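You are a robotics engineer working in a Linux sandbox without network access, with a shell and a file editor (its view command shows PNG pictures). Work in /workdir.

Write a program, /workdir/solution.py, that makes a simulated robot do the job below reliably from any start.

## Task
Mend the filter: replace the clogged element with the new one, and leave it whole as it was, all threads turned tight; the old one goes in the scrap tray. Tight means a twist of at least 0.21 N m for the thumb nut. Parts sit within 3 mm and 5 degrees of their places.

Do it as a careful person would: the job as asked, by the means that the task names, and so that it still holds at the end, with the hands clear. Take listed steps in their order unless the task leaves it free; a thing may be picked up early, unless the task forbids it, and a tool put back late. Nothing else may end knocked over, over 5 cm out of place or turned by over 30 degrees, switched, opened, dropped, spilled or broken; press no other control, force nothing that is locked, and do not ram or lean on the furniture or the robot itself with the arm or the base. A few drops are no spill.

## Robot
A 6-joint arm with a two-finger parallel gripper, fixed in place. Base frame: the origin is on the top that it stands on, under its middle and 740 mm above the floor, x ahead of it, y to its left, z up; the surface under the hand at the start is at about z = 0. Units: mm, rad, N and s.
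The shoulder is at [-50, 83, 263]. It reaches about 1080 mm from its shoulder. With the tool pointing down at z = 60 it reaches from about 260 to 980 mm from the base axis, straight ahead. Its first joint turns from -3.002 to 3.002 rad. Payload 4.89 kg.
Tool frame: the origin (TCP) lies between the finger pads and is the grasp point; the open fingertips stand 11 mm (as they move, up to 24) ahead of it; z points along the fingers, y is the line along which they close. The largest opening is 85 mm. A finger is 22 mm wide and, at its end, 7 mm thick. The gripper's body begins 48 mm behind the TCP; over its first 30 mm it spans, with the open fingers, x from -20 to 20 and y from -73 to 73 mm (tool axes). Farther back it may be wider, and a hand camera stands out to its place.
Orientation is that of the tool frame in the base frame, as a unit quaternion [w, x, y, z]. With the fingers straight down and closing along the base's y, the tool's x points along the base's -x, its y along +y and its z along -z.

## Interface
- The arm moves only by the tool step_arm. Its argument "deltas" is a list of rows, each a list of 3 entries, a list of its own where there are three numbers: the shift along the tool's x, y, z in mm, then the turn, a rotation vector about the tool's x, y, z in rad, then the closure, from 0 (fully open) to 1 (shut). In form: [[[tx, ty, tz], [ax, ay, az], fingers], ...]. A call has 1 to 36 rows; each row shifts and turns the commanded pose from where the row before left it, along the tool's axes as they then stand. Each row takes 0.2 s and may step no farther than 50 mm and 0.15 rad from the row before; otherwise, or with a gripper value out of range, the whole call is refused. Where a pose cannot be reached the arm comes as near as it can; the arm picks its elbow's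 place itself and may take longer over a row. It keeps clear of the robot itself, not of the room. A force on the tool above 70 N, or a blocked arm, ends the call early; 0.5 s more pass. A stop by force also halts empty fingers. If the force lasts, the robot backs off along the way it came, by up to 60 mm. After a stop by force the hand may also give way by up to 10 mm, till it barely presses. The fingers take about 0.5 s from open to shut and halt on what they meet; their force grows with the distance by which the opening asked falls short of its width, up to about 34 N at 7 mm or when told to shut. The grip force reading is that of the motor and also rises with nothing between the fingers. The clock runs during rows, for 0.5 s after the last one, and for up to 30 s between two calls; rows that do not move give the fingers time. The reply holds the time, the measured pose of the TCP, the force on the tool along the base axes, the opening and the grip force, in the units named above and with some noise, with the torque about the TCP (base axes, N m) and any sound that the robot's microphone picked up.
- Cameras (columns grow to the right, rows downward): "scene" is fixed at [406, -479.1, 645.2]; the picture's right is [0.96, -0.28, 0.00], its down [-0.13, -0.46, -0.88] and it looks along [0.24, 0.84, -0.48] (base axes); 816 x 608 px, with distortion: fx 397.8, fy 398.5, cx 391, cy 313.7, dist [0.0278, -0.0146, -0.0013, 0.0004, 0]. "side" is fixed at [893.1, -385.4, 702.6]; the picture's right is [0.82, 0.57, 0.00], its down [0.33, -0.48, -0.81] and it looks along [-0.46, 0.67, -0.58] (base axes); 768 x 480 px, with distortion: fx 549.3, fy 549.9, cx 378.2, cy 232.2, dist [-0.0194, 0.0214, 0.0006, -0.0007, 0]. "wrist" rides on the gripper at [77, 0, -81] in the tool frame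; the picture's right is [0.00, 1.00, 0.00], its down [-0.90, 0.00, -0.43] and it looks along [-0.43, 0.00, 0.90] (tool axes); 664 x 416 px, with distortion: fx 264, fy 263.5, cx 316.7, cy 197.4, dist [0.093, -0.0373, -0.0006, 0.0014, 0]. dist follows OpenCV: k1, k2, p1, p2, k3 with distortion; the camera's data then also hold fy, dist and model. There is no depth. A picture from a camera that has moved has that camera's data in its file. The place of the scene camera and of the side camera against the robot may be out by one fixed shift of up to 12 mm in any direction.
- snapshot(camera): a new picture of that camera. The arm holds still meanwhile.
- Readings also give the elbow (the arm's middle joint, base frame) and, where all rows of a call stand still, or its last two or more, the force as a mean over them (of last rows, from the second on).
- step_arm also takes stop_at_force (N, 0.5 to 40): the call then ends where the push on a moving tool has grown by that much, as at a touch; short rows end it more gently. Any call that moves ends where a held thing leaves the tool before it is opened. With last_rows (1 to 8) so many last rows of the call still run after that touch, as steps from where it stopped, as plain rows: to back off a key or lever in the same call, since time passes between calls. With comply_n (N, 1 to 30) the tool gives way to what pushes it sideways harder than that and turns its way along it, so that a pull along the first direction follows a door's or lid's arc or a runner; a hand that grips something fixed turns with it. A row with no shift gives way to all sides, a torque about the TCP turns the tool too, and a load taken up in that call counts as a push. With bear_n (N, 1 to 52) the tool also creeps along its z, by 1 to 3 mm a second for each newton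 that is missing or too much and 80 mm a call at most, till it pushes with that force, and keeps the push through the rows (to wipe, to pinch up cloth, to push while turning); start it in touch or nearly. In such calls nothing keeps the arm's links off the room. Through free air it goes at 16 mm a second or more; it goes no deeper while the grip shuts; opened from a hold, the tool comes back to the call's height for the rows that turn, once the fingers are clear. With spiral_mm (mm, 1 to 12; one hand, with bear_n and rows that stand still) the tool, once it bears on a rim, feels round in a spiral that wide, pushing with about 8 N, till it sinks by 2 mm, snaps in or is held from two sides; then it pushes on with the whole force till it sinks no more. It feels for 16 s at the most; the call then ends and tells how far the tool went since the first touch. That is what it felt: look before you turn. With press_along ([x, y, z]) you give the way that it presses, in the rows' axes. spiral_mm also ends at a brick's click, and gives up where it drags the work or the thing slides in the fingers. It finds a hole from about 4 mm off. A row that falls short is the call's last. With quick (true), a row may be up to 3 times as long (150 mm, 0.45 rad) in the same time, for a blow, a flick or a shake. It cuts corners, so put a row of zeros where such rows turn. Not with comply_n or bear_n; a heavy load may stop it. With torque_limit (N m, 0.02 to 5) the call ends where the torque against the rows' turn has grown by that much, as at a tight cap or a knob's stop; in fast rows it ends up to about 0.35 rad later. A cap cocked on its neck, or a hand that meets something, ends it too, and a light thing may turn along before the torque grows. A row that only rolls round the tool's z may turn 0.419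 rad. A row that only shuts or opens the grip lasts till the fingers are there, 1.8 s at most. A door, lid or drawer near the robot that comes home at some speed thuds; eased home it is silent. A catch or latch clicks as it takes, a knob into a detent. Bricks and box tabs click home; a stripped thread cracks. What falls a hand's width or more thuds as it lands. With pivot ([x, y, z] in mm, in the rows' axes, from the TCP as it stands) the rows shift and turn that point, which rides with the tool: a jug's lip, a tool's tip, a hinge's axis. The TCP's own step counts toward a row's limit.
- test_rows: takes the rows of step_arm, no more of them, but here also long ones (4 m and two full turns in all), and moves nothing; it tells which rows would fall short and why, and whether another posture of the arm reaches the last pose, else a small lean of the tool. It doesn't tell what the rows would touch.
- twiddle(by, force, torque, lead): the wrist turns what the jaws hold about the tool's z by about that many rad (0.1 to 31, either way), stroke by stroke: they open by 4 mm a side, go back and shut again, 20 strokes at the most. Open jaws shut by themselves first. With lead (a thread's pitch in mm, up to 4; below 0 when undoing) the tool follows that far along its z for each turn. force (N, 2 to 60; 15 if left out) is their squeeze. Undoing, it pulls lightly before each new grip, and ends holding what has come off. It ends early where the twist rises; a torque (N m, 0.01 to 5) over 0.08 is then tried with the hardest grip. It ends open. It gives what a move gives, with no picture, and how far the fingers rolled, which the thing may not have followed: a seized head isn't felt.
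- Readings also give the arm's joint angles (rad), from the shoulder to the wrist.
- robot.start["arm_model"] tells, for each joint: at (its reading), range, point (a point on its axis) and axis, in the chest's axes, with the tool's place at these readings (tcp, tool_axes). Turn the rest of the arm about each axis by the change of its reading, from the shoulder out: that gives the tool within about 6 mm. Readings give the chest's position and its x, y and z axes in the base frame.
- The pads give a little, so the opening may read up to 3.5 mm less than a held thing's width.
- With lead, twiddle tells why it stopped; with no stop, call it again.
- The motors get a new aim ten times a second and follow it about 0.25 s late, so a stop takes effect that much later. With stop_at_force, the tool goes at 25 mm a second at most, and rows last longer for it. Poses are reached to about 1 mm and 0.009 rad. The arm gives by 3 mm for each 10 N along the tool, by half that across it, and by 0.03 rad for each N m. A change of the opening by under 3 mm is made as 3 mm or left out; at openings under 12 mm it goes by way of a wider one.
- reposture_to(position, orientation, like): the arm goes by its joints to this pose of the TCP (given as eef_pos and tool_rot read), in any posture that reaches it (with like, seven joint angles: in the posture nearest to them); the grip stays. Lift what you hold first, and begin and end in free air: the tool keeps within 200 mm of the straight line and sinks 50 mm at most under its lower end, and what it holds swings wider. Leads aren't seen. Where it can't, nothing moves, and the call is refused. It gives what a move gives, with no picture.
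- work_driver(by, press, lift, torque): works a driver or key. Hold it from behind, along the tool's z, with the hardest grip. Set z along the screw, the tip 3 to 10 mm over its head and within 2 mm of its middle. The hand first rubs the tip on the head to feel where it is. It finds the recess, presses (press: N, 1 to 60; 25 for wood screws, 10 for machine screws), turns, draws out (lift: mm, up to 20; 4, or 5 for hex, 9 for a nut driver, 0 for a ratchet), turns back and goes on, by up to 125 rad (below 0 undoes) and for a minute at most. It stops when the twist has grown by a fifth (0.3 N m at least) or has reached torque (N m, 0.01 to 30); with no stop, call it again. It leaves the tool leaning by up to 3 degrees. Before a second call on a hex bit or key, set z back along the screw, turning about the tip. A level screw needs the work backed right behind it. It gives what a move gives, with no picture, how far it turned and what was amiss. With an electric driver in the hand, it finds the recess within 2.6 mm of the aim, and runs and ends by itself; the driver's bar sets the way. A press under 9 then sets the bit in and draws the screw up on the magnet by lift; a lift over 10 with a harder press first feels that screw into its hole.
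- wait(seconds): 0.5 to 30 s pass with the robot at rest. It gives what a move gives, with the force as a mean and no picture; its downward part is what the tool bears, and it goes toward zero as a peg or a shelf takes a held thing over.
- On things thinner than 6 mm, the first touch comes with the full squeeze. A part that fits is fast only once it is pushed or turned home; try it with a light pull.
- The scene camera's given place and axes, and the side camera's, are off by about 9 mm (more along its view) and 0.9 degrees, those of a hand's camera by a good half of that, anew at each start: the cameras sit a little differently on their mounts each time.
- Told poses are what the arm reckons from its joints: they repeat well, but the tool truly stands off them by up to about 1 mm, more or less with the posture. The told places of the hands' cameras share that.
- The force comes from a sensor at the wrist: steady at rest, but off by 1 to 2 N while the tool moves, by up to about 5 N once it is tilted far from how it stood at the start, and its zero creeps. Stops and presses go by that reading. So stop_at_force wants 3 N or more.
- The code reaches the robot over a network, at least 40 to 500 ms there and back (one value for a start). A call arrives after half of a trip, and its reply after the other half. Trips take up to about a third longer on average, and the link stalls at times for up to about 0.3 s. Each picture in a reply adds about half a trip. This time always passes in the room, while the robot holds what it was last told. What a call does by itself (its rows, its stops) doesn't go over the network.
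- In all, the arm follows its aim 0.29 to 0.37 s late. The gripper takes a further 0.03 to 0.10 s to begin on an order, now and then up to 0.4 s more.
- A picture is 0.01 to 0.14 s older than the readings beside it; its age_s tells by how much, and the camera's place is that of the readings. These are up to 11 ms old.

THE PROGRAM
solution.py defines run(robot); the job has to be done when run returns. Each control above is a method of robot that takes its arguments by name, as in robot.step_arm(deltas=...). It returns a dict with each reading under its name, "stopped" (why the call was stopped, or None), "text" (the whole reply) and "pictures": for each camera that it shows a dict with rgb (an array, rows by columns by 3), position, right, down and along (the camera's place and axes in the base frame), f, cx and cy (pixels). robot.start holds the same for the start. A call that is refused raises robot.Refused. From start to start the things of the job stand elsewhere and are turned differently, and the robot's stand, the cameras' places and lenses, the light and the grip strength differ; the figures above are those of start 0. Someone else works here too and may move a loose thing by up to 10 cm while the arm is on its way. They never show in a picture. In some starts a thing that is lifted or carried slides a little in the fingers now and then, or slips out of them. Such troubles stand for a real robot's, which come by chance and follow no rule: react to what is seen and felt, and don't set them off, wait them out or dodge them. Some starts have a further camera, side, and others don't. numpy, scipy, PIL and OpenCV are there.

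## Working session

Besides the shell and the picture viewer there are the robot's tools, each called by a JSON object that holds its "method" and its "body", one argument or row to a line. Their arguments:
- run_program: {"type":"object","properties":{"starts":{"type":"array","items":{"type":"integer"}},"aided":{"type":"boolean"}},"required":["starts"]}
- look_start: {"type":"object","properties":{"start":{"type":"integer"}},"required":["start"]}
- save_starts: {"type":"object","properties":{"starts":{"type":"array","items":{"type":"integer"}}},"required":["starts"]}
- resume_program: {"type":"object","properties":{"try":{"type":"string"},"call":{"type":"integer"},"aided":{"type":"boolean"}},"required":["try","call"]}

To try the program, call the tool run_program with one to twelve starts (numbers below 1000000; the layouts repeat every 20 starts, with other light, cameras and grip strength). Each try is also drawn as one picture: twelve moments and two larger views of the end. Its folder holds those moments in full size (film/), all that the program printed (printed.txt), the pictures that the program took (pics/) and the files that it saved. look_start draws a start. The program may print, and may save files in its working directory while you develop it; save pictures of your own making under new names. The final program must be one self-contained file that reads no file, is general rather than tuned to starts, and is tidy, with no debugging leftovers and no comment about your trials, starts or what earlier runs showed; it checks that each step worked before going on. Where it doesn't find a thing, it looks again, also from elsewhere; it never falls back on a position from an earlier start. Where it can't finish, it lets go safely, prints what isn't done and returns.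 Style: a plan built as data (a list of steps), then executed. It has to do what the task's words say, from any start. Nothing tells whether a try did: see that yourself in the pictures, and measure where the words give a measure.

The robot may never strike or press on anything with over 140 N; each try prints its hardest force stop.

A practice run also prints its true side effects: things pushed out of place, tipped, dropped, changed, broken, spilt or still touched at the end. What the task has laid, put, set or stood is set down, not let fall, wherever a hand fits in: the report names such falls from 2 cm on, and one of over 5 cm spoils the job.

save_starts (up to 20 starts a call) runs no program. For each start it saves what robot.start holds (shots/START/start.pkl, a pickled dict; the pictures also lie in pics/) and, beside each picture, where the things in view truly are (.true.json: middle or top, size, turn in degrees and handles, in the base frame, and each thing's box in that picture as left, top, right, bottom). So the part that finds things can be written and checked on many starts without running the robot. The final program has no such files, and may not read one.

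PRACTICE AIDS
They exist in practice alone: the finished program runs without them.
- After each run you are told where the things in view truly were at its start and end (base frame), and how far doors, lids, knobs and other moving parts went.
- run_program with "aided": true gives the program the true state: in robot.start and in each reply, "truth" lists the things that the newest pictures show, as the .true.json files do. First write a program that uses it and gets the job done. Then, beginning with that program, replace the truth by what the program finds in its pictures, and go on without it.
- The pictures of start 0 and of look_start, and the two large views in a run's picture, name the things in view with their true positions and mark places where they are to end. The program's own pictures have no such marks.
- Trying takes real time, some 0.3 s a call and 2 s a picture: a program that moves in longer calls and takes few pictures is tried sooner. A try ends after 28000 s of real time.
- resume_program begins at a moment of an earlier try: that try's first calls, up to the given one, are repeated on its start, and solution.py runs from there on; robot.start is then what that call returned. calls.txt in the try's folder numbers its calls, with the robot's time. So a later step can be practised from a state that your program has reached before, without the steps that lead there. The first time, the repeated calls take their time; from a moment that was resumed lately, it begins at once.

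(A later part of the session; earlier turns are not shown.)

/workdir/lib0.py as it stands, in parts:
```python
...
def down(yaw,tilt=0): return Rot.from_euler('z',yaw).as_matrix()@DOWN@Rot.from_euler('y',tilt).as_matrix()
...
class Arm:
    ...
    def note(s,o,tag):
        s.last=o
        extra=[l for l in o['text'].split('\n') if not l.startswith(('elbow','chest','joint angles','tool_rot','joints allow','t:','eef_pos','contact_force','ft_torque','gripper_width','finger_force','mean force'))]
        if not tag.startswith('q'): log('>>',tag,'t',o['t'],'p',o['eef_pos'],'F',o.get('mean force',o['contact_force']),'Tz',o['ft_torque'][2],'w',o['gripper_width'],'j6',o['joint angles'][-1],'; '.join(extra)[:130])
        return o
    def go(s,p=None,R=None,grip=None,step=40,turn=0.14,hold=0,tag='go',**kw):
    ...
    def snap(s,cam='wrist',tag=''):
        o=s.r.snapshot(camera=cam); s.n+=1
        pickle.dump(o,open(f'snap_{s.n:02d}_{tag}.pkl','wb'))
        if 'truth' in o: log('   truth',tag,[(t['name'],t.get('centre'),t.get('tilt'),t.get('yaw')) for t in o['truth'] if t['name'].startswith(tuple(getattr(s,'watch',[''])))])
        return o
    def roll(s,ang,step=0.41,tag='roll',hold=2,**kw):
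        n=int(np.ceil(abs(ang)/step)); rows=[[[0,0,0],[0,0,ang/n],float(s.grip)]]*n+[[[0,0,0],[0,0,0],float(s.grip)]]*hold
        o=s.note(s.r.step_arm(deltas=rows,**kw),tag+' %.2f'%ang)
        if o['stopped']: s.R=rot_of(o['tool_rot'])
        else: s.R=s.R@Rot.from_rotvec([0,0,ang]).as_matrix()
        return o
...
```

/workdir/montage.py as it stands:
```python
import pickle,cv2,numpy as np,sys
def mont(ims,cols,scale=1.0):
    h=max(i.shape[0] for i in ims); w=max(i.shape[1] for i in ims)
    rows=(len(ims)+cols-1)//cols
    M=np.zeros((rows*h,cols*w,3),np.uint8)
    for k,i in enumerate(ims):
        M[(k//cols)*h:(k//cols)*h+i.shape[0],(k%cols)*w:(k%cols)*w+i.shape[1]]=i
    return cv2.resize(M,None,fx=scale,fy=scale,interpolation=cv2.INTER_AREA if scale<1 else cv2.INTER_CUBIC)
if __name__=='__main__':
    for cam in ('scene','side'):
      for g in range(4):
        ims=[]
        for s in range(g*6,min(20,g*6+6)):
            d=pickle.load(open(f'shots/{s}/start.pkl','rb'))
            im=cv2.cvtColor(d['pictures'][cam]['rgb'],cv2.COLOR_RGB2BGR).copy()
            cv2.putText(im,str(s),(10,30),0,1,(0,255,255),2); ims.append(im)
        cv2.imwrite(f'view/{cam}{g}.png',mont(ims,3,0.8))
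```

```bash
cd /workdir; sed -e 's/stopped in row.*force on the tool changed.*/TOUCH/' runs/006_start0/log.txt | awk '/small/{print $3,$4,$5,"->",$9,$10,$11; next} {print}' | cut -c1-170; wc -l runs/006_start0/calls.txt
```

```text
[500.6 189.8 200. -> p [500.3, 189.5,
[500.9 189.8 200. -> p [500.3, 189.5,
[501.2 189.8 200. -> p [500.5, 190.7,
[501.5 189.8 200. -> p [501.3, 190.4,
[501.2 189.8 200. -> p [501.3, 190.4,
[500.9 189.8 200. -> p [500.4, 190.7,
[500.6 189.8 200. -> p [500.4, 190.7,
[500.3 189.8 200. -> p [500.4, 190.7,
[500. 189.8 200. -> p [499.0, 190.2,
[499.7 189.8 200. -> p [499.0, 190.2,
[499.7 190.1 200. -> p [499.0, 190.2,
[499.7 190.4 200. -> p [499.0, 190.2,
[499.7 190.7 200. -> p [499.5, 191.1,
[499.7 191. 200. -> p [499.5, 191.1,
[499.7 190.7 200. -> p [499.5, 191.1,
[499.7 190.4 200. -> p [499.5, 191.1,
[499.7 190.1 200. -> p [499.2, 190.1,
[499.7 189.8 200. -> p [499.2, 190.1,
[499.7 189.5 200. -> p [499.2, 190.1,
[499.7 189.2 200. -> p [499.2, 190.1,
>> grip magnet [500.3 189.8 116. ] t 466.2 p [499.9, 189.6, 116.4] F [0.16, 0.17, 1.05] Tz -0.01 w 32.1 j6 0.126 
   truth magnet_g [('magnet ring', [500.0, 190.0, 96.0], 0), ('clogged element', [500.0, 191.0, 65.0], 0)]
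>> lift [500.3 189.8 119. ] t 469.1 p [499.7, 189.7, 119.0] F [0.28, 0.26, 0.43] Tz 0.02 w 32.1 j6 0.126 
>> lift [500.3 189.8 176. ] t 471.5 p [500.1, 189.9, 175.7] F [-0.11, 0.23, 0.27] Tz -0.01 w 32.1 j6 0.126 
   truth magnet_up [('magnet ring', [500.0, 190.0, 155.0], 0), ('clogged element', [500.0, 191.0, 65.0], 0)]
>> go [400. -20.  18.] t 480.8 p [400.5, -20.2, 26.2] F [-0.6, 0.5, 3.5] Tz 0.01 w 32.1 j6 -0.461 TOUCH
   truth parked [('magnet ring', [401.0, -20.0, 6.0], 0), ('clogged element', [500.0, 191.0, 65.0], 0)]
>> grip old [500.3 189.8  93. ] t 500.2 p [500.4, 189.6, 93.2] F [-0.06, 0.15, 1.34] Tz -0.01 w 42.1 j6 0.124 
   truth old_g [('magnet ring', [401.0, -20.0, 6.0], 0), ('clogged element', [500.0, 190.0, 65.0], 0)]
>> lift [500.3 189.8  96. ] t 503.1 p [500.2, 189.4, 95.8] F [-0.01, 0.32, 0.27] Tz 0.0 w 42.1 j6 0.126 
>> lift [500.3 189.8 203. ] t 506.4 p [500.1, 189.5, 203.5] F [-0.05, 0.1, 0.21] Tz -0.01 w 42.1 j6 0.124 
   truth old_up [('magnet ring', [401.0, -20.0, 6.0], 0), ('clogged element', [500.0, 190.0, 175.0], 0)]
>> go [600.  83.  49.] t 515.1 p [600.2, 82.6, 57.2] F [0.4, 0.4, 1.1] Tz 0.01 w 42.1 j6 -0.094 TOUCH
   truth parked [('magnet ring', [401.0, -20.0, 6.0], 0), ('clogged element', [600.0, 83.0, 29.0], 0)]
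   truth stud [('magnet ring', [401.0, -20.0, 6.0], 0), ('clogged element', [600.0, 83.0, 29.0], 0)]
   truth stud2 [('magnet ring', [401.0, -20.0, 6.0], 0), ('clogged element', [600.0, 83.0, 29.0], 0)]
>> grip new [617.3 297.8  53. ] t 536.7 p [617.4, 297.9, 53.5] F [-0.34, -0.24, 2.85] Tz 0.0 w 41.6 j6 0.279 
   truth new_g [('new element', [617.0, 298.0, 25.0], 0)]
>> lift [617.3 297.8  56. ] t 539.7 p [617.2, 297.7, 55.6] F [0.2, -0.03, 0.56] Tz 0.01 w 41.6 j6 0.279 
>> lift [617.3 297.8 113. ] t 542.1 p [617.0, 297.6, 112.4] F [0.09, 0.13, 0.35] Tz 0.0 w 41.6 j6 0.279 
   truth new_up [('new element', [616.0, 298.0, 84.0], 0)]
   truth new_over [('new element', [500.0, 191.0, 166.0], 0)]
>> new off (3, 0) [503.3 189.8 170. ] t 554.3 p [503.5, 189.4, 186.9] F [0.5, 0.4, 0.6] Tz -0.01 w 41.6 j6 0.124 TOUCH
>> new off (2, 0) [502.3 189.8 170. ] t 558.6 p [502.2, 190.1, 186.2] F [0.0, 0.5, 0.2] Tz 0.0 w 41.6 j6 0.126 TOUCH
>> new off (0, -2) [500.3 187.8 170. ] t 568.9 p [500.6, 188.8, 170.0] F [0.1, 0.4, 0.6] Tz 0.02 w 41.6 j6 0.122 
>> new off (0, 0) [500.3 189.8 170. ] t 575.7 p [501.0, 189.8, 169.5] F [0.3, 0.3, 0.8] Tz 0.01 w 41.6 j6 0.126 
>> go [500.3 189.8  98. ] t 579.8 p [500.9, 189.6, 98.0] F [-0.1, 0.3, 0.3] Tz 0.02 w 41.6 j6 0.124 
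>> go [500.3 189.8  85. ] t 582.3 p [501.2, 189.7, 93.9] F [0.6, 0.1, 1.4] Tz 0.0 w 41.6 j6 0.124 TOUCH
>> go [501.2 189.7  93.9] t 584.2 p [501.2, 189.7, 93.9] F [0.4, 0.21, 0.95] Tz 0.01 w 64.0 j6 0.124 
   truth new_in [('new element', [500.0, 190.0, 65.0], 0)]
>> grip magnet2 [400. -20.  26.] t 602.2 p [399.5, -20.3, 26.1] F [-0.42, 0.45, 2.57] Tz 0.0 w 32.1 j6 -0.464 
   truth magnet2_g [('magnet ring', [400.0, -20.0, 6.0], 0)]
>> lift [400. -20.  29.] t 605.1 p [400.2, -20.5, 28.7] F [0.07, 0.33, 0.17] Tz 0.0 w 32.1 j6 -0.464 
>> lift [400. -20.  66.] t 607.4 p [399.8, -20.3, 66.3] F [-0.21, 0.31, -0.23] Tz -0.01 w 32.1 j6 -0.464 
   truth magnet2_up [('magnet ring', [401.0, -20.0, 46.0], 0)]
   truth magnet_over [('magnet ring', [501.0, 191.0, 150.0], 0)]
>> magnet off (3, 0) [503.3 189.8 145. ] t 621.3 p [503.1, 189.6, 160.2] F [0.1, 0.2, 0.8] Tz 0.0 w 32.1 j6 0.124 TOUCH
>> magnet off (2, 0) [502.3 189.8 145. ] t 626.8 p [502.3, 190.0, 160.0] F [0.3, -0.1, 1.4] Tz 0.02 w 32.1 j6 0.124 TOUCH
>> magnet off (0, 0) [500.3 189.8 145. ] t 636.4 p [500.6, 189.7, 159.2] F [-1.0, 0.1, 1.3] Tz 0.0 w 32.1 j6 0.124 TOUCH
>> go [500.3 189.8 120. ] t 637.8 p [499.9, 189.8, 158.6] F [-1.0, 0.0, 0.3] Tz -0.03 w 32.1 j6 0.126 TOUCH
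>> go [500.3 189.8 108. ] t 639.7 p [500.0, 189.8, 158.7] F [-0.8, -0.1, 0.5] Tz -0.01 w 32.1 j6 0.126 TOUCH
>> go [500.  189.8 158.7] t 641.5 p [500.1, 189.9, 158.7] F [-0.03, 0.01, 0.64] Tz -0.02 w 50.8 j6 0.126 
   truth magnet_in [('magnet ring', [500.0, 190.0, 96.0], 0)]
>> grip housing2 [379.5 179.4  71. ] t 658.1 p [379.0, 179.1, 71.3] F [-0.15, 0.37, 1.58] Tz -0.01 w 58.1 j6 0.138 
   truth housing2_g [('filter housing', [379.0, 180.0, 39.0], 0)]
>> lift [379.5 179.4  74. ] t 661.1 p [379.8, 178.7, 74.0] F [0.15, 0.41, -0.84] Tz 0.0 w 58.1 j6 0.136 
>> lift [379.5 179.4 131. ] t 663.6 p [379.3, 178.9, 131.2] F [-0.32, 0.4, -1.05] Tz -0.01 w 58.1 j6 0.136 
   truth housing2_up [('filter housing', [380.0, 179.0, 99.0], 0)]
   truth housing_over [('filter housing', [500.0, 191.0, 183.0], 0)]
>> go [500.3 189.8 140. ] t 673.8 p [499.5, 189.6, 140.3] F [0.2, 0.3, -0.9] Tz 0.02 w 58.1 j6 0.124 
>> housing off (3, 0) [503.3 189.8  95. ] t 679.7 p [502.8, 189.7, 132.1] F [-0.4, 0.2, -0.6] Tz 0.0 w 58.1 j6 0.124 TOUCH
>> housing off (2, 0) [502.3 189.8  95. ] t 684.2 p [502.3, 189.9, 131.9] F [0.2, 0.4, -0.6] Tz 0.01 w 58.1 j6 0.124 TOUCH
>> housing off (0, 0) [500.3 189.8  95. ] t 695.0 p [500.4, 189.7, 114.1] F [-0.2, 0.2, -0.8] Tz 0.01 w 58.1 j6 0.124 TOUCH
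>> go [500.4 189.7 114.1] t 697.1 p [500.4, 189.7, 113.9] F [0.16, 0.09, 0.41] Tz 0.0 w 85.3 j6 0.124 
   truth housing_in [('filter housing', [499.0, 190.0, 73.0], 0)]
>> grip collar2 [400.   60.5  26. ] t 711.7 p [400.4, 60.7, 25.7] F [-0.29, 0.13, 1.57] Tz -0.02 w 25.9 j6 -0.222 
   truth collar2_g [('sealing collar', [400.0, 61.0, 5.0], 0)]
>> lift [400.   60.5  29. ] t 714.6 p [400.3, 60.7, 28.7] F [-0.04, 0.23, 0.53] Tz -0.01 w 25.9 j6 -0.222 
>> lift [400.   60.5  66. ] t 716.9 p [399.5, 60.8, 65.8] F [-0.02, 0.44, 0.24] Tz -0.02 w 25.9 j6 -0.222 
   truth collar2_up [('sealing collar', [399.0, 61.0, 45.0], 0)]
   truth collar_over [('sealing collar', [500.0, 191.0, 148.0], 0)]
>> collar off (3, 0) [503.3 189.8 130. ] t 732.0 p [502.6, 188.9, 159.2] F [0.1, 0.0, 0.3] Tz 0.01 w 25.9 j6 0.122 TOUCH
>> collar off (2, 0) [502.3 189.8 130. ] t 741.5 p [502.4, 190.2, 159.6] F [0.4, 0.4, 0.5] Tz 0.02 w 25.9 j6 0.124 TOUCH
>> collar off (0, 0) [500.3 189.8 130. ] t 752.4 p [500.8, 189.9, 137.9] F [-0.2, 0.4, 1.0] Tz 0.03 w 25.9 j6 0.124 TOUCH
>> go [500.8 189.9 137.9] t 754.2 p [500.8, 190.0, 138.1] F [-0.19, 0.22, 1.22] Tz 0.03 w 46.7 j6 0.124 
   truth collar_in [('sealing collar', [500.0, 190.0, 117.0], 0)]
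>> grip nut2 [480.4  39.6  27. ] t 771.3 p [480.3, 39.8, 27.0] F [0.18, 0.31, 1.25] Tz -0.01 w 32.1 j6 -0.229 
   truth nut2_g [('thumb nut', [480.0, 40.0, 9.0], 1)]
>> lift [480.4  39.6  30. ] t 774.2 p [480.2, 39.9, 29.7] F [0.3, 0.42, 0.14] Tz -0.01 w 32.1 j6 -0.229 
>> lift [480.4  39.6  67. ] t 776.4 p [480.2, 39.9, 66.6] F [-0.2, 0.4, 0.07] Tz 0.0 w 32.1 j6 -0.229 
   truth nut2_up [('thumb nut', [480.0, 40.0, 48.0], 1)]
   truth nut_over [('thumb nut', [500.0, 191.0, 156.0], 1)]
>> nut off (3, 0) [503.3 189.8 145. ] t 791.5 p [502.7, 190.2, 161.1] F [0.4, 0.2, 1.3] Tz 0.0 w 32.1 j6 0.124 TOUCH
>> nut off (2, 0) [502.3 189.8 145. ] t 801.0 p [502.5, 190.3, 160.8] F [0.9, 0.5, 1.4] Tz -0.01 w 32.1 j6 0.124 TOUCH
>> nut off (0, 0) [500.3 189.8 145. ] t 807.1 p [500.2, 189.4, 155.6] F [-0.4, 0.1, 1.7] Tz -0.01 w 32.1 j6 0.124 TOUCH
   truth nut_on [('thumb nut', [500.0, 190.0, 137.0], 0)]
321 runs/006_start0/calls.txt
```

```bash
cd /workdir; cat lib0.py > solution.py; cat >> solution.py <<'E'
def run(robot):
    a=Arm(robot); a.R=down(0); a.grip=1; a.watch=['thumb']
    c=np.array([500.3,189.7])
    a.roll(-2.8)
    a.go([*c,154.3],hold=2,tag='press')
    z=154.3
    for i in range(9):
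        if i: a.go(grip=1,hold=1,tag='q')
        o=a.roll(5.5,step=0.3,torque_limit=0.12,hold=0)
        if o['stopped']: break
        z=o['eef_pos'][2]
        if i<2: a.snap(tag='s%d'%i)
        a.go(grip=0.5,hold=1,tag='q'); a.roll(-5.5,hold=0,tag='q'); a.go([*c,z-0.6],tag='q')
    a.snap(tag='seat')
    a.go(grip=0.5,hold=1,tag='q'); a.roll(-o['joint angles'][-1]-1,hold=0,tag='q'); a.go([*c,148],tag='q'); a.go(grip=1,hold=3,tag='regrip')
    for k in range(14):
        o=a.roll(0.04,hold=2)
    a.snap(tag='tight')
    for k in range(6):
        o=a.roll(0.1,hold=2)
    a.snap(tag='tighter')
    a.go(grip=0.5,hold=1,tag='open');  a.go(grip=1,hold=3,tag='regrip')
    for k in range(12):
        o=a.roll(-0.03,hold=2)
    a.snap(tag='undone')
E
sed -i "s/t.get('centre'),t.get('tilt'))/t.get('centre'),t.get('tilt'),t.get('yaw'))/; s/'j6',o\['joint angles'\]\[-1\]/'j6',o['joint angles'][-1]/" solution.py lib0.py
```

```text
(no output)
```

{"method": "resume_program", "body": {
  "try": "006_start0",
  "call": 321,
  "aided": true
}}

```text
start 0: the program ran to its end; ended at 977 s after 77 calls; force stops 0; side effects: filter nut is still touched; picture: runs/007_start0/film.png
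truly, at the start (base frame, mm): new element middle [617.0, 298.0, 25.0], turned -60.0 degrees; filter housing middle [500.0, 190.0, 73.0], turned 0.0 degrees; sealing collar middle [500.0, 190.0, 116.0], turned 0.0 degrees; thumb nut middle [500.0, 190.0, 129.0], turned 0.0 degrees; scrap tray top [600.0, 83.0, 4.0], turned 42.0 degrees; leaflet middle [509.0, 455.0, 133.0], turned -3.0 degrees
truly, at the end (base frame, mm): new element middle [500.0, 190.0, 65.0], turned -60.0 degrees; magnet ring middle [500.0, 190.0, 96.0], turned 0.0 degrees; filter housing middle [499.0, 190.0, 73.0], turned 0.0 degrees; sealing collar middle [500.0, 190.0, 116.0], turned 0.0 degrees; thumb nut middle [500.0, 190.0, 129.0], turned -86.0 degrees; clogged element middle [600.0, 83.0, 29.0], turned 0.0 degrees; scrap tray top [600.0, 83.0, 4.0], turned 42.0 degrees; scrap tray middle [600.0, 83.0, 15.0], turned -138.0 degrees; leaflet middle [509.0, 455.0, 133.0], turned -3.0 degrees
```

```bash
cd /workdir; cut -c1-250 runs/007_start0/log.txt; wc -l runs/007_start0/calls.txt
```

```text
>> roll -2.80 t 810.7 p [500.6, 189.7, 155.8] F [1.79, 2.0, 1.07] Tz -0.35 w 32.1 j6 -2.674 
>> press [500.3 189.7 154.3] t 812.4 p [500.6, 189.7, 155.8] F [0.5, 1.17, 3.78] Tz -0.32 w 32.1 j6 -2.674 
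>> roll 5.50 t 817.3 p [500.5, 189.6, 154.7] F [0.2, 0.2, 1.1] Tz 0.02 w 32.1 j6 2.822 
   truth s0 [('thumb nut', [500.0, 190.0, 136.0], 0, -17.0)]
>> roll 5.50 t 832.2 p [500.6, 189.7, 153.5] F [0.3, 0.1, 1.1] Tz -0.02 w 32.1 j6 2.82 
   truth s1 [('thumb nut', [500.0, 190.0, 135.0], 0, 28.0)]
>> roll 5.50 t 848.0 p [500.4, 189.6, 152.2] F [0.9, -0.2, 1.0] Tz 0.0 w 32.1 j6 2.829 
>> roll 5.50 t 863.1 p [500.6, 189.6, 150.7] F [0.9, -0.3, -1.9] Tz -0.02 w 32.1 j6 2.826 
>> roll 5.50 t 878.2 p [500.6, 189.5, 149.7] F [0.1, -0.2, 1.1] Tz -0.01 w 32.1 j6 2.826 
>> roll 5.50 t 893.5 p [500.6, 189.5, 148.3] F [0.4, 0.3, 1.3] Tz 0.0 w 32.1 j6 2.826 
>> roll 5.50 t 907.5 p [500.7, 189.9, 147.4] F [-0.2, 0.2, 1.5] Tz -0.06 w 31.3 j6 2.173 stopped in row 19: the torque grew by the amount asked; the commanded pose is now the measured one
   truth seat [('thumb nut', [500.0, 190.0, 130.0], 0, -60.0)]
>> regrip [500.3 189.7 148. ] t 915.9 p [500.8, 190.0, 147.4] F [-0.08, 0.04, 1.42] Tz -0.02 w 31.6 j6 -1.016 
>> roll 0.04 t 917.6 p [500.8, 190.0, 147.4] F [0.15, 0.02, 1.71] Tz 0.05 w 31.6 j6 -0.976 
>> roll 0.04 t 919.2 p [500.8, 190.0, 147.4] F [-0.03, -0.03, 1.57] Tz 0.08 w 31.6 j6 -0.935 
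>> roll 0.04 t 920.9 p [500.8, 190.0, 147.4] F [0.15, 0.04, 1.42] Tz 0.08 w 31.6 j6 -0.899 
>> roll 0.04 t 922.6 p [500.8, 190.0, 147.4] F [0.23, -0.04, 1.47] Tz 0.09 w 31.6 j6 -0.857 
>> roll 0.04 t 924.3 p [500.8, 190.0, 147.4] F [0.22, -0.19, 1.33] Tz 0.1 w 31.6 j6 -0.819 
>> roll 0.04 t 926.0 p [500.9, 190.0, 147.4] F [0.33, -0.04, 1.35] Tz 0.13 w 31.3 j6 -0.78 
>> roll 0.04 t 927.7 p [500.9, 190.0, 147.4] F [0.42, 0.26, 1.12] Tz 0.15 w 31.3 j6 -0.74 
>> roll 0.04 t 929.4 p [501.0, 190.1, 147.4] F [0.4, 0.29, 1.02] Tz 0.18 w 31.3 j6 -0.7 
>> roll 0.04 t 931.0 p [501.0, 190.1, 147.4] F [0.55, 0.07, 1.26] Tz 0.16 w 31.3 j6 -0.66 
>> roll 0.04 t 932.7 p [501.1, 190.2, 147.4] F [0.52, -0.13, 1.12] Tz 0.28 w 31.6 j6 -0.623 
>> roll 0.04 t 934.4 p [501.1, 190.2, 147.4] F [0.52, 0.18, 1.18] Tz 0.26 w 31.6 j6 -0.583 
>> roll 0.04 t 936.1 p [501.2, 190.1, 147.3] F [0.38, -0.14, 1.18] Tz 0.13 w 31.6 j6 -0.545 
>> roll 0.04 t 937.8 p [501.2, 190.1, 147.3] F [0.43, -0.14, 1.18] Tz 0.27 w 31.6 j6 -0.504 
>> roll 0.04 t 939.5 p [501.5, 190.1, 147.1] F [0.63, -0.28, 1.23] Tz 0.27 w 31.6 j6 -0.468 
   truth tight [('thumb nut', [500.0, 190.0, 129.0], 0, -86.0)]
>> roll 0.10 t 941.8 p [501.6, 190.1, 147.0] F [0.77, -0.33, 1.17] Tz 0.22 w 32.1 j6 -0.365 
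>> roll 0.10 t 943.4 p [501.1, 189.8, 147.0] F [0.99, -1.01, 1.24] Tz 0.24 w 32.1 j6 -0.262 
>> roll 0.10 t 945.1 p [501.2, 189.8, 146.9] F [0.35, 0.0, 1.06] Tz 0.22 w 31.6 j6 -0.164 
>> roll 0.10 t 946.8 p [501.2, 189.8, 147.0] F [0.35, -0.16, 1.03] Tz 0.35 w 31.6 j6 -0.072 
>> roll 0.10 t 948.5 p [501.1, 189.7, 147.0] F [0.42, -0.15, 1.29] Tz 0.2 w 32.1 j6 0.038 
>> roll 0.10 t 950.1 p [501.0, 189.7, 147.0] F [0.14, 0.16, 1.2] Tz 0.19 w 32.1 j6 0.136 
   truth tighter [('thumb nut', [500.0, 190.0, 129.0], 0, -89.0)]
>> open [500.3 189.7 148. ] t 952.4 p [501.0, 189.7, 147.0] F [0.23, 0.48, 1.14] Tz 0.0 w 43.2 j6 0.141 
>> regrip [500.3 189.7 148. ] t 954.5 p [501.0, 189.7, 147.0] F [0.27, 0.49, 1.51] Tz -0.03 w 32.1 j6 0.141 
>> roll -0.03 t 956.1 p [501.0, 189.7, 147.0] F [0.6, 0.53, 1.38] Tz -0.29 w 32.1 j6 0.124 
>> roll -0.03 t 958.7 p [500.6, 189.7, 147.3] F [0.07, 0.56, 1.19] Tz -0.22 w 32.1 j6 0.087 
>> roll -0.03 t 960.4 p [500.7, 189.7, 147.4] F [0.08, 0.49, 1.0] Tz -0.17 w 32.1 j6 0.066 
>> roll -0.03 t 962.0 p [500.6, 189.8, 147.5] F [0.22, 0.42, 1.01] Tz -0.17 w 32.1 j6 0.031 
>> roll -0.03 t 963.7 p [500.6, 189.7, 147.6] F [-0.06, 0.34, 1.15] Tz -0.2 w 32.1 j6 0.0 
>> roll -0.03 t 965.4 p [500.6, 189.8, 147.7] F [0.24, 0.36, 1.01] Tz -0.21 w 31.6 j6 -0.024 
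>> roll -0.03 t 967.0 p [500.6, 189.8, 147.8] F [0.35, 0.32, 0.97] Tz -0.08 w 31.6 j6 -0.059 
>> roll -0.03 t 968.7 p [500.6, 189.7, 147.6] F [0.24, 0.35, 1.04] Tz -0.13 w 31.6 j6 -0.087 
>> roll -0.03 t 970.3 p [500.6, 189.7, 147.6] F [0.24, 0.37, 1.17] Tz -0.2 w 31.3 j6 -0.119 
>> roll -0.03 t 972.0 p [500.6, 189.7, 147.7] F [0.31, 0.43, 1.11] Tz -0.18 w 31.3 j6 -0.143 
>> roll -0.03 t 973.6 p [500.6, 189.7, 147.8] F [0.22, 0.44, 1.18] Tz -0.36 w 31.6 j6 -0.175 
>> roll -0.03 t 976.2 p [500.8, 189.8, 147.8] F [0.56, 0.38, 1.2] Tz -0.24 w 31.6 j6 -0.208 
   truth undone [('thumb nut', [500.0, 190.0, 129.0], 0, -86.0)]
398 runs/007_start0/calls.txt
```

```bash
cd /workdir; cat lib0.py > solution.py; cat >> solution.py <<'E'
def run(robot):
    a=Arm(robot); a.watch=['zz']
    T={t['name']:t for t in robot.start['truth']}
    def nadir(xy,z,yaw,tag):
        R=down(yaw); off=R@np.array([77,0,-81.])
        a.go([xy[0]-off[0],xy[1]-off[1],z],R,tag='q',turn=0.14); o=a.snap(tag=tag)
        for t in o['truth']: T[t['name']]=t
    a.go([*a.p[:2],400],tag='q')
    nadir((380,80),400,0,'survey'); nadir((620,120),400,0,'survey')
    c=np.array(T['thumb nut']['centre'][:2])
    nadir(c,320,0,'cal'); nadir(c,175,0,'cal'); nadir(c,175,1.3,'cal'); nadir(c,175,2.6,'cal'); nadir(c,175,0,'cal'); nadir(c,175,-1.3,'cal'); nadir(c,175,-2.5,'cal')
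    a.go([*c,175],down(0),tag='q'); a.snap(tag='axis')
    a.go([*c,146],grip=0.45,tag='q',step=15); a.snap(tag='axis')
    for yaw in (0,np.pi/2):
        for k in range(2):
            a.go(R=down(yaw),tag='q'); a.go(grip=1,hold=4,tag='feel'); a.go(grip=0.45,hold=1,tag='q')
            if k==0: a.go(a.p+[-.7,.7,0] if yaw==0 else a.p+[1.4,-1.4,0],tag='q')
    a.go([*c,300],down(0),tag='q',grip=0.45); a.go(grip=0,tag='q')
    e=T['new element']['centre'][:2]
    nadir(e,300,0,'elem')
    t=T['scrap tray']; nadir(t.get('top',t.get('centre'))[:2],300,0,'tray')
E
```

```text
(no output)
```

{"method": "run_program", "body": {
  "starts": [1,3,4,9,12,17,18,19],
  "aided": true
}}

```text
start 1: the program ran to its end; ended at 64 s after 43 calls; force stops 0; side effects: none; picture: runs/008_start1/film.png
truly, at the start (base frame, mm): new element middle [600.0, 37.0, 25.0], turned -11.0 degrees; filter housing middle [500.0, 140.0, 73.0], turned 0.0 degrees; sealing collar middle [500.0, 140.0, 116.0], turned 0.0 degrees; thumb nut middle [500.0, 140.0, 129.0], turned 0.0 degrees; scrap tray top [724.0, 180.0, 4.0], turned 7.0 degrees; leaflet middle [569.0, 410.0, 133.0], turned -15.0 degrees
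truly, at the end (base frame, mm): new element middle [600.0, 37.0, 25.0], turned -11.0 degrees; filter housing middle [500.0, 140.0, 73.0], turned 0.0 degrees; sealing collar middle [500.0, 140.0, 116.0], turned 0.0 degrees; thumb nut middle [500.0, 140.0, 129.0], turned 0.0 degrees; scrap tray top [724.0, 180.0, 4.0], turned 7.0 degrees; scrap tray middle [724.0, 180.0, 15.0], turned -173.0 degrees; torch middle [880.0, -35.0, 22.0], turned -13.0 degrees; leaflet middle [569.0, 410.0, 133.0], turned -15.0 degrees

start 3: the program ran to its end; ended at 58 s after 43 calls; force stops 0; side effects: none; picture: runs/008_start3/film.png
truly, at the start (base frame, mm): new element middle [598.0, 45.0, 25.0], turned -87.0 degrees; filter housing middle [500.0, 140.0, 73.0], turned 0.0 degrees; sealing collar middle [500.0, 140.0, 116.0], turned 0.0 degrees; thumb nut middle [500.0, 140.0, 129.0], turned 0.0 degrees; scrap tray top [674.0, 183.0, 4.0], turned -40.0 degrees
truly, at the end (base frame, mm): new element middle [598.0, 45.0, 25.0], turned -87.0 degrees; filter housing middle [500.0, 140.0, 73.0], turned 0.0 degrees; sealing collar middle [500.0, 140.0, 116.0], turned 0.0 degrees; thumb nut middle [500.0, 140.0, 129.0], turned 0.0 degrees; scrap tray top [674.0, 183.0, 4.0], turned -40.0 degrees; scrap tray middle [674.0, 183.0, 15.0], turned 140.0 degrees; leaflet middle [556.0, 428.0, 133.0], turned 6.0 degrees; torch middle [880.0, -35.0, 22.0], turned -13.0 degrees

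start 4: the program ran to its end; ended at 67 s after 43 calls; force stops 0; side effects: none; picture: runs/008_start4/film.png
truly, at the start (base frame, mm): new element middle [437.0, 81.0, 25.0], turned 100.0 degrees; filter housing middle [400.0, 190.0, 73.0], turned 0.0 degrees; sealing collar middle [400.0, 190.0, 116.0], turned 0.0 degrees; thumb nut middle [400.0, 190.0, 129.0], turned 0.0 degrees; scrap tray top [650.0, 300.0, 4.0], turned 180.0 degrees; scrap tray middle [650.0, 300.0, 15.0], turned 0.0 degrees; leaflet middle [383.0, 502.0, 133.0], turned -2.0 degrees
truly, at the end (base frame, mm): new element middle [437.0, 81.0, 25.0], turned 100.0 degrees; filter housing middle [400.0, 190.0, 73.0], turned 0.0 degrees; sealing collar middle [400.0, 190.0, 116.0], turned 0.0 degrees; thumb nut middle [400.0, 190.0, 129.0], turned 0.0 degrees; scrap tray top [650.0, 300.0, 4.0], turned 180.0 degrees; scrap tray middle [650.0, 300.0, 15.0], turned 0.0 degrees; torch middle [780.0, 15.0, 22.0], turned -13.0 degrees

start 9: the program ran to its end; ended at 66 s after 43 calls; force stops 0; side effects: none; picture: runs/008_start9/film.png
truly, at the start (base frame, mm): new element middle [821.0, 176.0, 25.0], turned -21.0 degrees; filter housing middle [500.0, 240.0, 73.0], turned 0.0 degrees; sealing collar middle [500.0, 240.0, 116.0], turned 0.0 degrees; thumb nut middle [500.0, 240.0, 129.0], turned 0.0 degrees; scrap tray top [616.0, 149.0, 4.0], turned 119.0 degrees
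truly, at the end (base frame, mm): new element middle [821.0, 176.0, 25.0], turned -21.0 degrees; filter housing middle [500.0, 240.0, 73.0], turned 0.0 degrees; sealing collar middle [500.0, 240.0, 116.0], turned 0.0 degrees; thumb nut middle [500.0, 240.0, 129.0], turned 0.0 degrees; scrap tray top [616.0, 149.0, 4.0], turned 119.0 degrees; scrap tray middle [616.0, 149.0, 15.0], turned -61.0 degrees; torch middle [880.0, 65.0, 22.0], turned -13.0 degrees; leaflet middle [461.0, 440.0, 133.0], turned 16.0 degrees

start 12: the program ran to its end; ended at 60 s after 43 calls; force stops 0; side effects: none; picture: runs/008_start12/film.png
truly, at the start (base frame, mm): new element middle [484.0, 415.0, 25.0], turned 149.0 degrees; filter housing middle [500.0, 240.0, 73.0], turned 0.0 degrees; sealing collar middle [500.0, 240.0, 116.0], turned 0.0 degrees; thumb nut middle [500.0, 240.0, 129.0], turned 0.0 degrees; scrap tray top [750.0, 350.0, 4.0], turned 180.0 degrees; leaflet middle [508.0, 568.0, 133.0], turned 1.0 degrees
truly, at the end (base frame, mm): new element middle [484.0, 415.0, 25.0], turned 149.0 degrees; filter housing middle [500.0, 240.0, 73.0], turned 0.0 degrees; sealing collar middle [500.0, 240.0, 116.0], turned 0.0 degrees; thumb nut middle [500.0, 240.0, 129.0], turned 0.0 degrees; scrap tray top [750.0, 350.0, 4.0], turned 180.0 degrees; scrap tray middle [750.0, 350.0, 15.0], turned 0.0 degrees; torch middle [880.0, 65.0, 22.0], turned -13.0 degrees; leaflet middle [508.0, 568.0, 133.0], turned 1.0 degrees

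start 17: the program ran to its end; ended at 69 s after 43 calls; force stops 0; side effects: none; picture: runs/008_start17/film.png
truly, at the start (base frame, mm): new element middle [605.0, 269.0, 25.0], turned 156.0 degrees; filter housing middle [550.0, 190.0, 73.0], turned 0.0 degrees; sealing collar middle [550.0, 190.0, 116.0], turned 0.0 degrees; thumb nut middle [550.0, 190.0, 129.0], turned 0.0 degrees; scrap tray top [840.0, 194.0, 4.0], turned -66.0 degrees
truly, at the end (base frame, mm): new element middle [605.0, 269.0, 25.0], turned 156.0 degrees; filter housing middle [550.0, 190.0, 73.0], turned 0.0 degrees; sealing collar middle [550.0, 190.0, 116.0], turned 0.0 degrees; thumb nut middle [550.0, 190.0, 129.0], turned 0.0 degrees; scrap tray top [840.0, 194.0, 4.0], turned -66.0 degrees; scrap tray middle [840.0, 194.0, 15.0], turned 114.0 degrees; torch middle [930.0, 15.0, 22.0], turned -13.0 degrees

start 18: the program ran to its end; ended at 59 s after 43 calls; force stops 1, the hardest at 70 N; side effects: none; picture: runs/008_start18/film.png
truly, at the start (base frame, mm): new element middle [759.0, 94.0, 25.0], turned 143.0 degrees; filter housing middle [450.0, 90.0, 73.0], turned 0.0 degrees; sealing collar middle [450.0, 90.0, 116.0], turned 0.0 degrees; thumb nut middle [450.0, 90.0, 129.0], turned 0.0 degrees; scrap tray top [630.0, -13.0, 4.0], turned -82.0 degrees; scrap tray middle [630.0, -13.0, 15.0], turned 98.0 degrees; leaflet middle [512.0, 261.0, 133.0], turned 0.0 degrees
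truly, at the end (base frame, mm): new element middle [759.0, 94.0, 25.0], turned 143.0 degrees; filter housing middle [450.0, 90.0, 73.0], turned 0.0 degrees; sealing collar middle [450.0, 90.0, 116.0], turned 0.0 degrees; thumb nut middle [450.0, 90.0, 129.0], turned 0.0 degrees; scrap tray top [630.0, -13.0, 4.0], turned -82.0 degrees; scrap tray middle [630.0, -13.0, 15.0], turned 98.0 degrees; torch middle [830.0, -85.0, 22.0], turned -13.0 degrees; leaflet middle [512.0, 261.0, 133.0], turned 0.0 degrees

start 19: the program ran to its end; ended at 63 s after 43 calls; force stops 1, the hardest at 70 N; side effects: none; picture: runs/008_start19/film.png
truly, at the start (base frame, mm): new element middle [871.0, 156.0, 25.0], turned 44.0 degrees; filter housing middle [550.0, 90.0, 73.0], turned 0.0 degrees; sealing collar middle [550.0, 90.0, 116.0], turned 0.0 degrees; thumb nut middle [550.0, 90.0, 129.0], turned 0.0 degrees; scrap tray top [724.0, 154.0, 4.0], turned 166.0 degrees; leaflet middle [462.0, 370.0, 133.0], turned -8.0 degrees; scrap tray middle [724.0, 154.0, 15.0], turned -14.0 degrees
truly, at the end (base frame, mm): new element middle [871.0, 156.0, 25.0], turned 44.0 degrees; filter housing middle [550.0, 90.0, 73.0], turned 0.0 degrees; sealing collar middle [550.0, 90.0, 116.0], turned 0.0 degrees; thumb nut middle [550.0, 90.0, 129.0], turned 0.0 degrees; scrap tray top [724.0, 154.0, 4.0], turned 166.0 degrees; scrap tray middle [724.0, 154.0, 15.0], turned -14.0 degrees; torch middle [930.0, -85.0, 22.0], turned -13.0 degrees; leaflet middle [462.0, 370.0, 133.0], turned -8.0 degrees
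```

```bash
cd /workdir; ls runs; for d in runs/0{08,09,10,11,12,13,14,15}_*; do echo $d; grep feel $d/log.txt | cut -c1-130; done
```

```text
002_start0
003_start0
004_start0
005_start0
006_start0
007_start0
008_start1
008_start12
008_start17
008_start18
008_start19
008_start3
008_start4
008_start9
runs/008_start1
>> feel [500. 140. 146.] t 35.4 p [501.0, 139.9, 146.4] F [-0.21, 0.76, 0.22] Tz -0.08 w 32.0 j6 0.01 
>> feel [499.3 140.7 146. ] t 40.8 p [500.2, 139.8, 146.3] F [-0.2, -3.45, 0.36] Tz -0.01 w 32.0 j6 0.014 
>> feel [499.3 140.7 146. ] t 48.4 p [500.0, 140.5, 145.9] F [-0.19, 0.57, 0.25] Tz -0.03 w 32.0 j6 -1.553 
>> feel [500.7 139.3 146. ] t 53.7 p [500.0, 139.3, 145.7] F [-4.9, -0.29, 0.6] Tz -0.01 w 32.0 j6 -1.557 
runs/008_start12
>> feel [500. 240. 146.] t 33.6 p [499.9, 240.6, 145.9] F [-0.06, 1.42, 0.94] Tz 0.02 w 32.0 j6 0.229 
>> feel [499.3 240.7 146. ] t 38.6 p [499.5, 240.6, 146.0] F [0.12, -0.26, 0.01] Tz 0.0 w 32.0 j6 0.23 
>> feel [499.3 240.7 146. ] t 44.9 p [499.8, 240.7, 145.9] F [1.28, 0.12, -0.06] Tz 0.02 w 32.0 j6 -1.344 
>> feel [500.7 239.3 146. ] t 49.9 p [500.0, 239.5, 145.8] F [-3.52, -1.31, 0.64] Tz -0.01 w 32.0 j6 -1.346 
runs/008_start17
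>> feel [550. 190. 146.] t 37.9 p [550.6, 189.3, 146.7] F [-0.29, -4.34, 1.28] Tz 0.09 w 32.0 j6 0.11 
>> feel [549.3 190.7 146. ] t 44.1 p [549.9, 189.0, 147.1] F [-0.89, -4.63, 2.4] Tz 0.07 w 32.0 j6 0.11 
>> feel [549.3 190.7 146. ] t 51.5 p [550.1, 190.7, 146.1] F [-0.69, -0.61, 1.23] Tz -0.04 w 32.0 j6 -1.461 
>> feel [550.7 189.3 146. ] t 57.4 p [549.8, 189.1, 145.6] F [-3.08, -0.97, 0.21] Tz -0.01 w 32.0 j6 -1.466 
runs/008_start18
>> feel [450.  90. 146.] t 33.1 p [451.1, 90.4, 146.7] F [-0.29, 0.68, 0.82] Tz 0.0 w 32.0 j6 -0.113 
>> feel [449.3  90.7 146. ] t 38.1 p [450.2, 90.4, 147.0] F [-0.83, 0.18, 2.64] Tz -0.05 w 32.0 j6 -0.112 
>> feel [449.3  90.7 146. ] t 44.8 p [449.9, 90.6, 145.8] F [-0.77, 0.15, 0.41] Tz -0.05 w 32.0 j6 -1.689 
>> feel [450.7  89.3 146. ] t 48.9 p [449.9, 89.3, 144.9] F [-0.96, 0.54, -1.09] Tz -0.02 w 32.0 j6 -1.691 stops so far: 1, the ha
runs/008_start19
>> feel [550.  90. 146.] t 34.8 p [551.1, 89.9, 146.8] F [-0.52, 0.42, 1.68] Tz 0.06 w 31.9 j6 -0.089 
>> feel [549.3  90.7 146. ] t 40.3 p [550.0, 90.0, 146.6] F [0.57, -2.34, 0.88] Tz 0.01 w 31.9 j6 -0.089 
>> feel [549.3  90.7 146. ] t 47.0 p [549.8, 90.8, 146.3] F [0.91, 0.0, 0.82] Tz -0.04 w 31.9 j6 -1.66 
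>> feel [550.7  89.3 146. ] t 51.4 p [550.2, 89.2, 146.2] F [-0.71, -0.06, -1.19] Tz 0.03 w 31.9 j6 -1.662 stops so far: 1, the ha
runs/008_start3
>> feel [500. 140. 146.] t 32.3 p [500.4, 139.9, 146.5] F [0.31, -1.68, 1.08] Tz 0.06 w 32.0 j6 0.012 
>> feel [499.3 140.7 146. ] t 37.1 p [499.4, 140.2, 146.7] F [0.1, -2.26, 1.49] Tz 0.05 w 32.0 j6 0.014 
>> feel [499.3 140.7 146. ] t 43.3 p [499.9, 141.1, 146.6] F [0.42, -0.03, 0.7] Tz -0.05 w 32.0 j6 -1.555 
>> feel [500.7 139.3 146. ] t 48.1 p [499.8, 139.1, 146.1] F [-2.55, -0.78, 1.12] Tz -0.03 w 32.0 j6 -1.56 
runs/008_start4
>> feel [400. 190. 146.] t 37.5 p [400.8, 190.1, 146.6] F [0.32, -0.34, 0.47] Tz -0.06 w 32.0 j6 0.162 
>> feel [399.3 190.7 146. ] t 43.2 p [400.1, 190.0, 146.8] F [-1.08, -3.25, 0.48] Tz 0.02 w 32.0 j6 0.164 
>> feel [399.3 190.7 146. ] t 50.0 p [400.3, 191.2, 146.0] F [-0.69, -0.16, -0.15] Tz 0.07 w 32.0 j6 -1.412 
>> feel [400.7 189.3 146. ] t 55.6 p [400.2, 189.4, 145.5] F [-3.78, 0.08, -0.22] Tz -0.02 w 32.0 j6 -1.417 
runs/008_start9
>> feel [500. 240. 146.] t 36.2 p [500.5, 239.4, 146.6] F [-0.06, 0.13, -0.04] Tz -0.02 w 31.9 j6 0.223 
>> feel [499.3 240.7 146. ] t 41.7 p [499.6, 239.6, 146.0] F [0.83, -2.01, -0.16] Tz 0.0 w 31.9 j6 0.227 
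>> feel [499.3 240.7 146. ] t 48.4 p [499.7, 240.4, 145.9] F [-0.98, 0.54, -0.17] Tz 0.01 w 31.9 j6 -1.342 
>> feel [500.7 239.3 146. ] t 53.9 p [499.6, 238.9, 145.5] F [-3.65, 0.28, 0.05] Tz 0.02 w 31.9 j6 -1.344 
runs/009_*
runs/010_*
runs/011_*
runs/012_*
runs/013_*
runs/014_*
runs/015_*grep: runs/009_*/log.txt: No such file or directory
grep: runs/010_*/log.txt: No such file or directory
grep: runs/011_*/log.txt: No such file or directory
grep: runs/012_*/log.txt: No such file or directory
grep: runs/013_*/log.txt: No such file or directory
grep: runs/014_*/log.txt: No such file or directory
grep: runs/015_*/log.txt: No such file or directory
```

```bash
cd /workdir; grep -h -B1 -A1 "stops so far" runs/008_start18/log.txt | head -8 | cut -c1-300; sed -n 28,38p runs/008_start18/calls.txt; echo; sed -n 28,38p runs/008_start19/calls.txt; echo; sed -n 28,38p runs/008_start3/calls.txt; cat runs/008_start18/printed.txt | head; python3 - <<'E'
import pickle,glob,cv2
from montage import mont
ims=[]
for s in (1,3,4,9,12,17,18,19):
    for k in ('01','02'):
        o=pickle.load(open(glob.glob(f'runs/008_start{s}/snap_{k}*')[0],'rb'))
        im=o['pictures']['wrist']['rgb'][...,::-1].copy(); cv2.putText(im,str(s),(5,25),0,0.9,(0,255,255),2); ims.append(im)
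cv2.imwrite('view/a.png',mont(ims,4,0.7))
E
```

```text
>> feel [449.3  90.7 146. ] t 44.8 p [449.9, 90.6, 145.8] F [-0.77, 0.15, 0.41] Tz -0.05 w 32.0 j6 -1.689 
>> feel [450.7  89.3 146. ] t 48.9 p [449.9, 89.3, 144.9] F [-0.96, 0.54, -1.09] Tz -0.02 w 32.0 j6 -1.691 stops so far: 1, the hardest at 70 N; stopped in row 1: the force on the tool passed its limit at 70 N (the readings are from afte
   truth elem []
28 36.2 s step_arm
29 38.1 s step_arm
30 39.8 s step_arm
31 42.9 s step_arm
32 44.8 s step_arm
33 46.1 s step_arm
34 47.0 s step_arm
35 47.9 s step_arm
36 48.9 s step_arm
37 50.2 s step_arm
38 53.3 s step_arm

28 38.2 s step_arm
29 40.3 s step_arm
30 41.7 s step_arm
31 44.9 s step_arm
32 47.0 s step_arm
33 48.4 s step_arm
34 49.4 s step_arm
35 50.4 s step_arm
36 51.4 s step_arm
37 52.8 s step_arm
38 56.1 s step_arm

28 35.2 s step_arm
29 37.1 s step_arm
30 38.4 s step_arm
31 41.4 s step_arm
32 43.3 s step_arm
33 44.5 s step_arm
34 45.4 s step_arm
35 46.3 s step_arm
36 48.1 s step_arm
37 49.4 s step_arm
38 52.5 s step_arm
```

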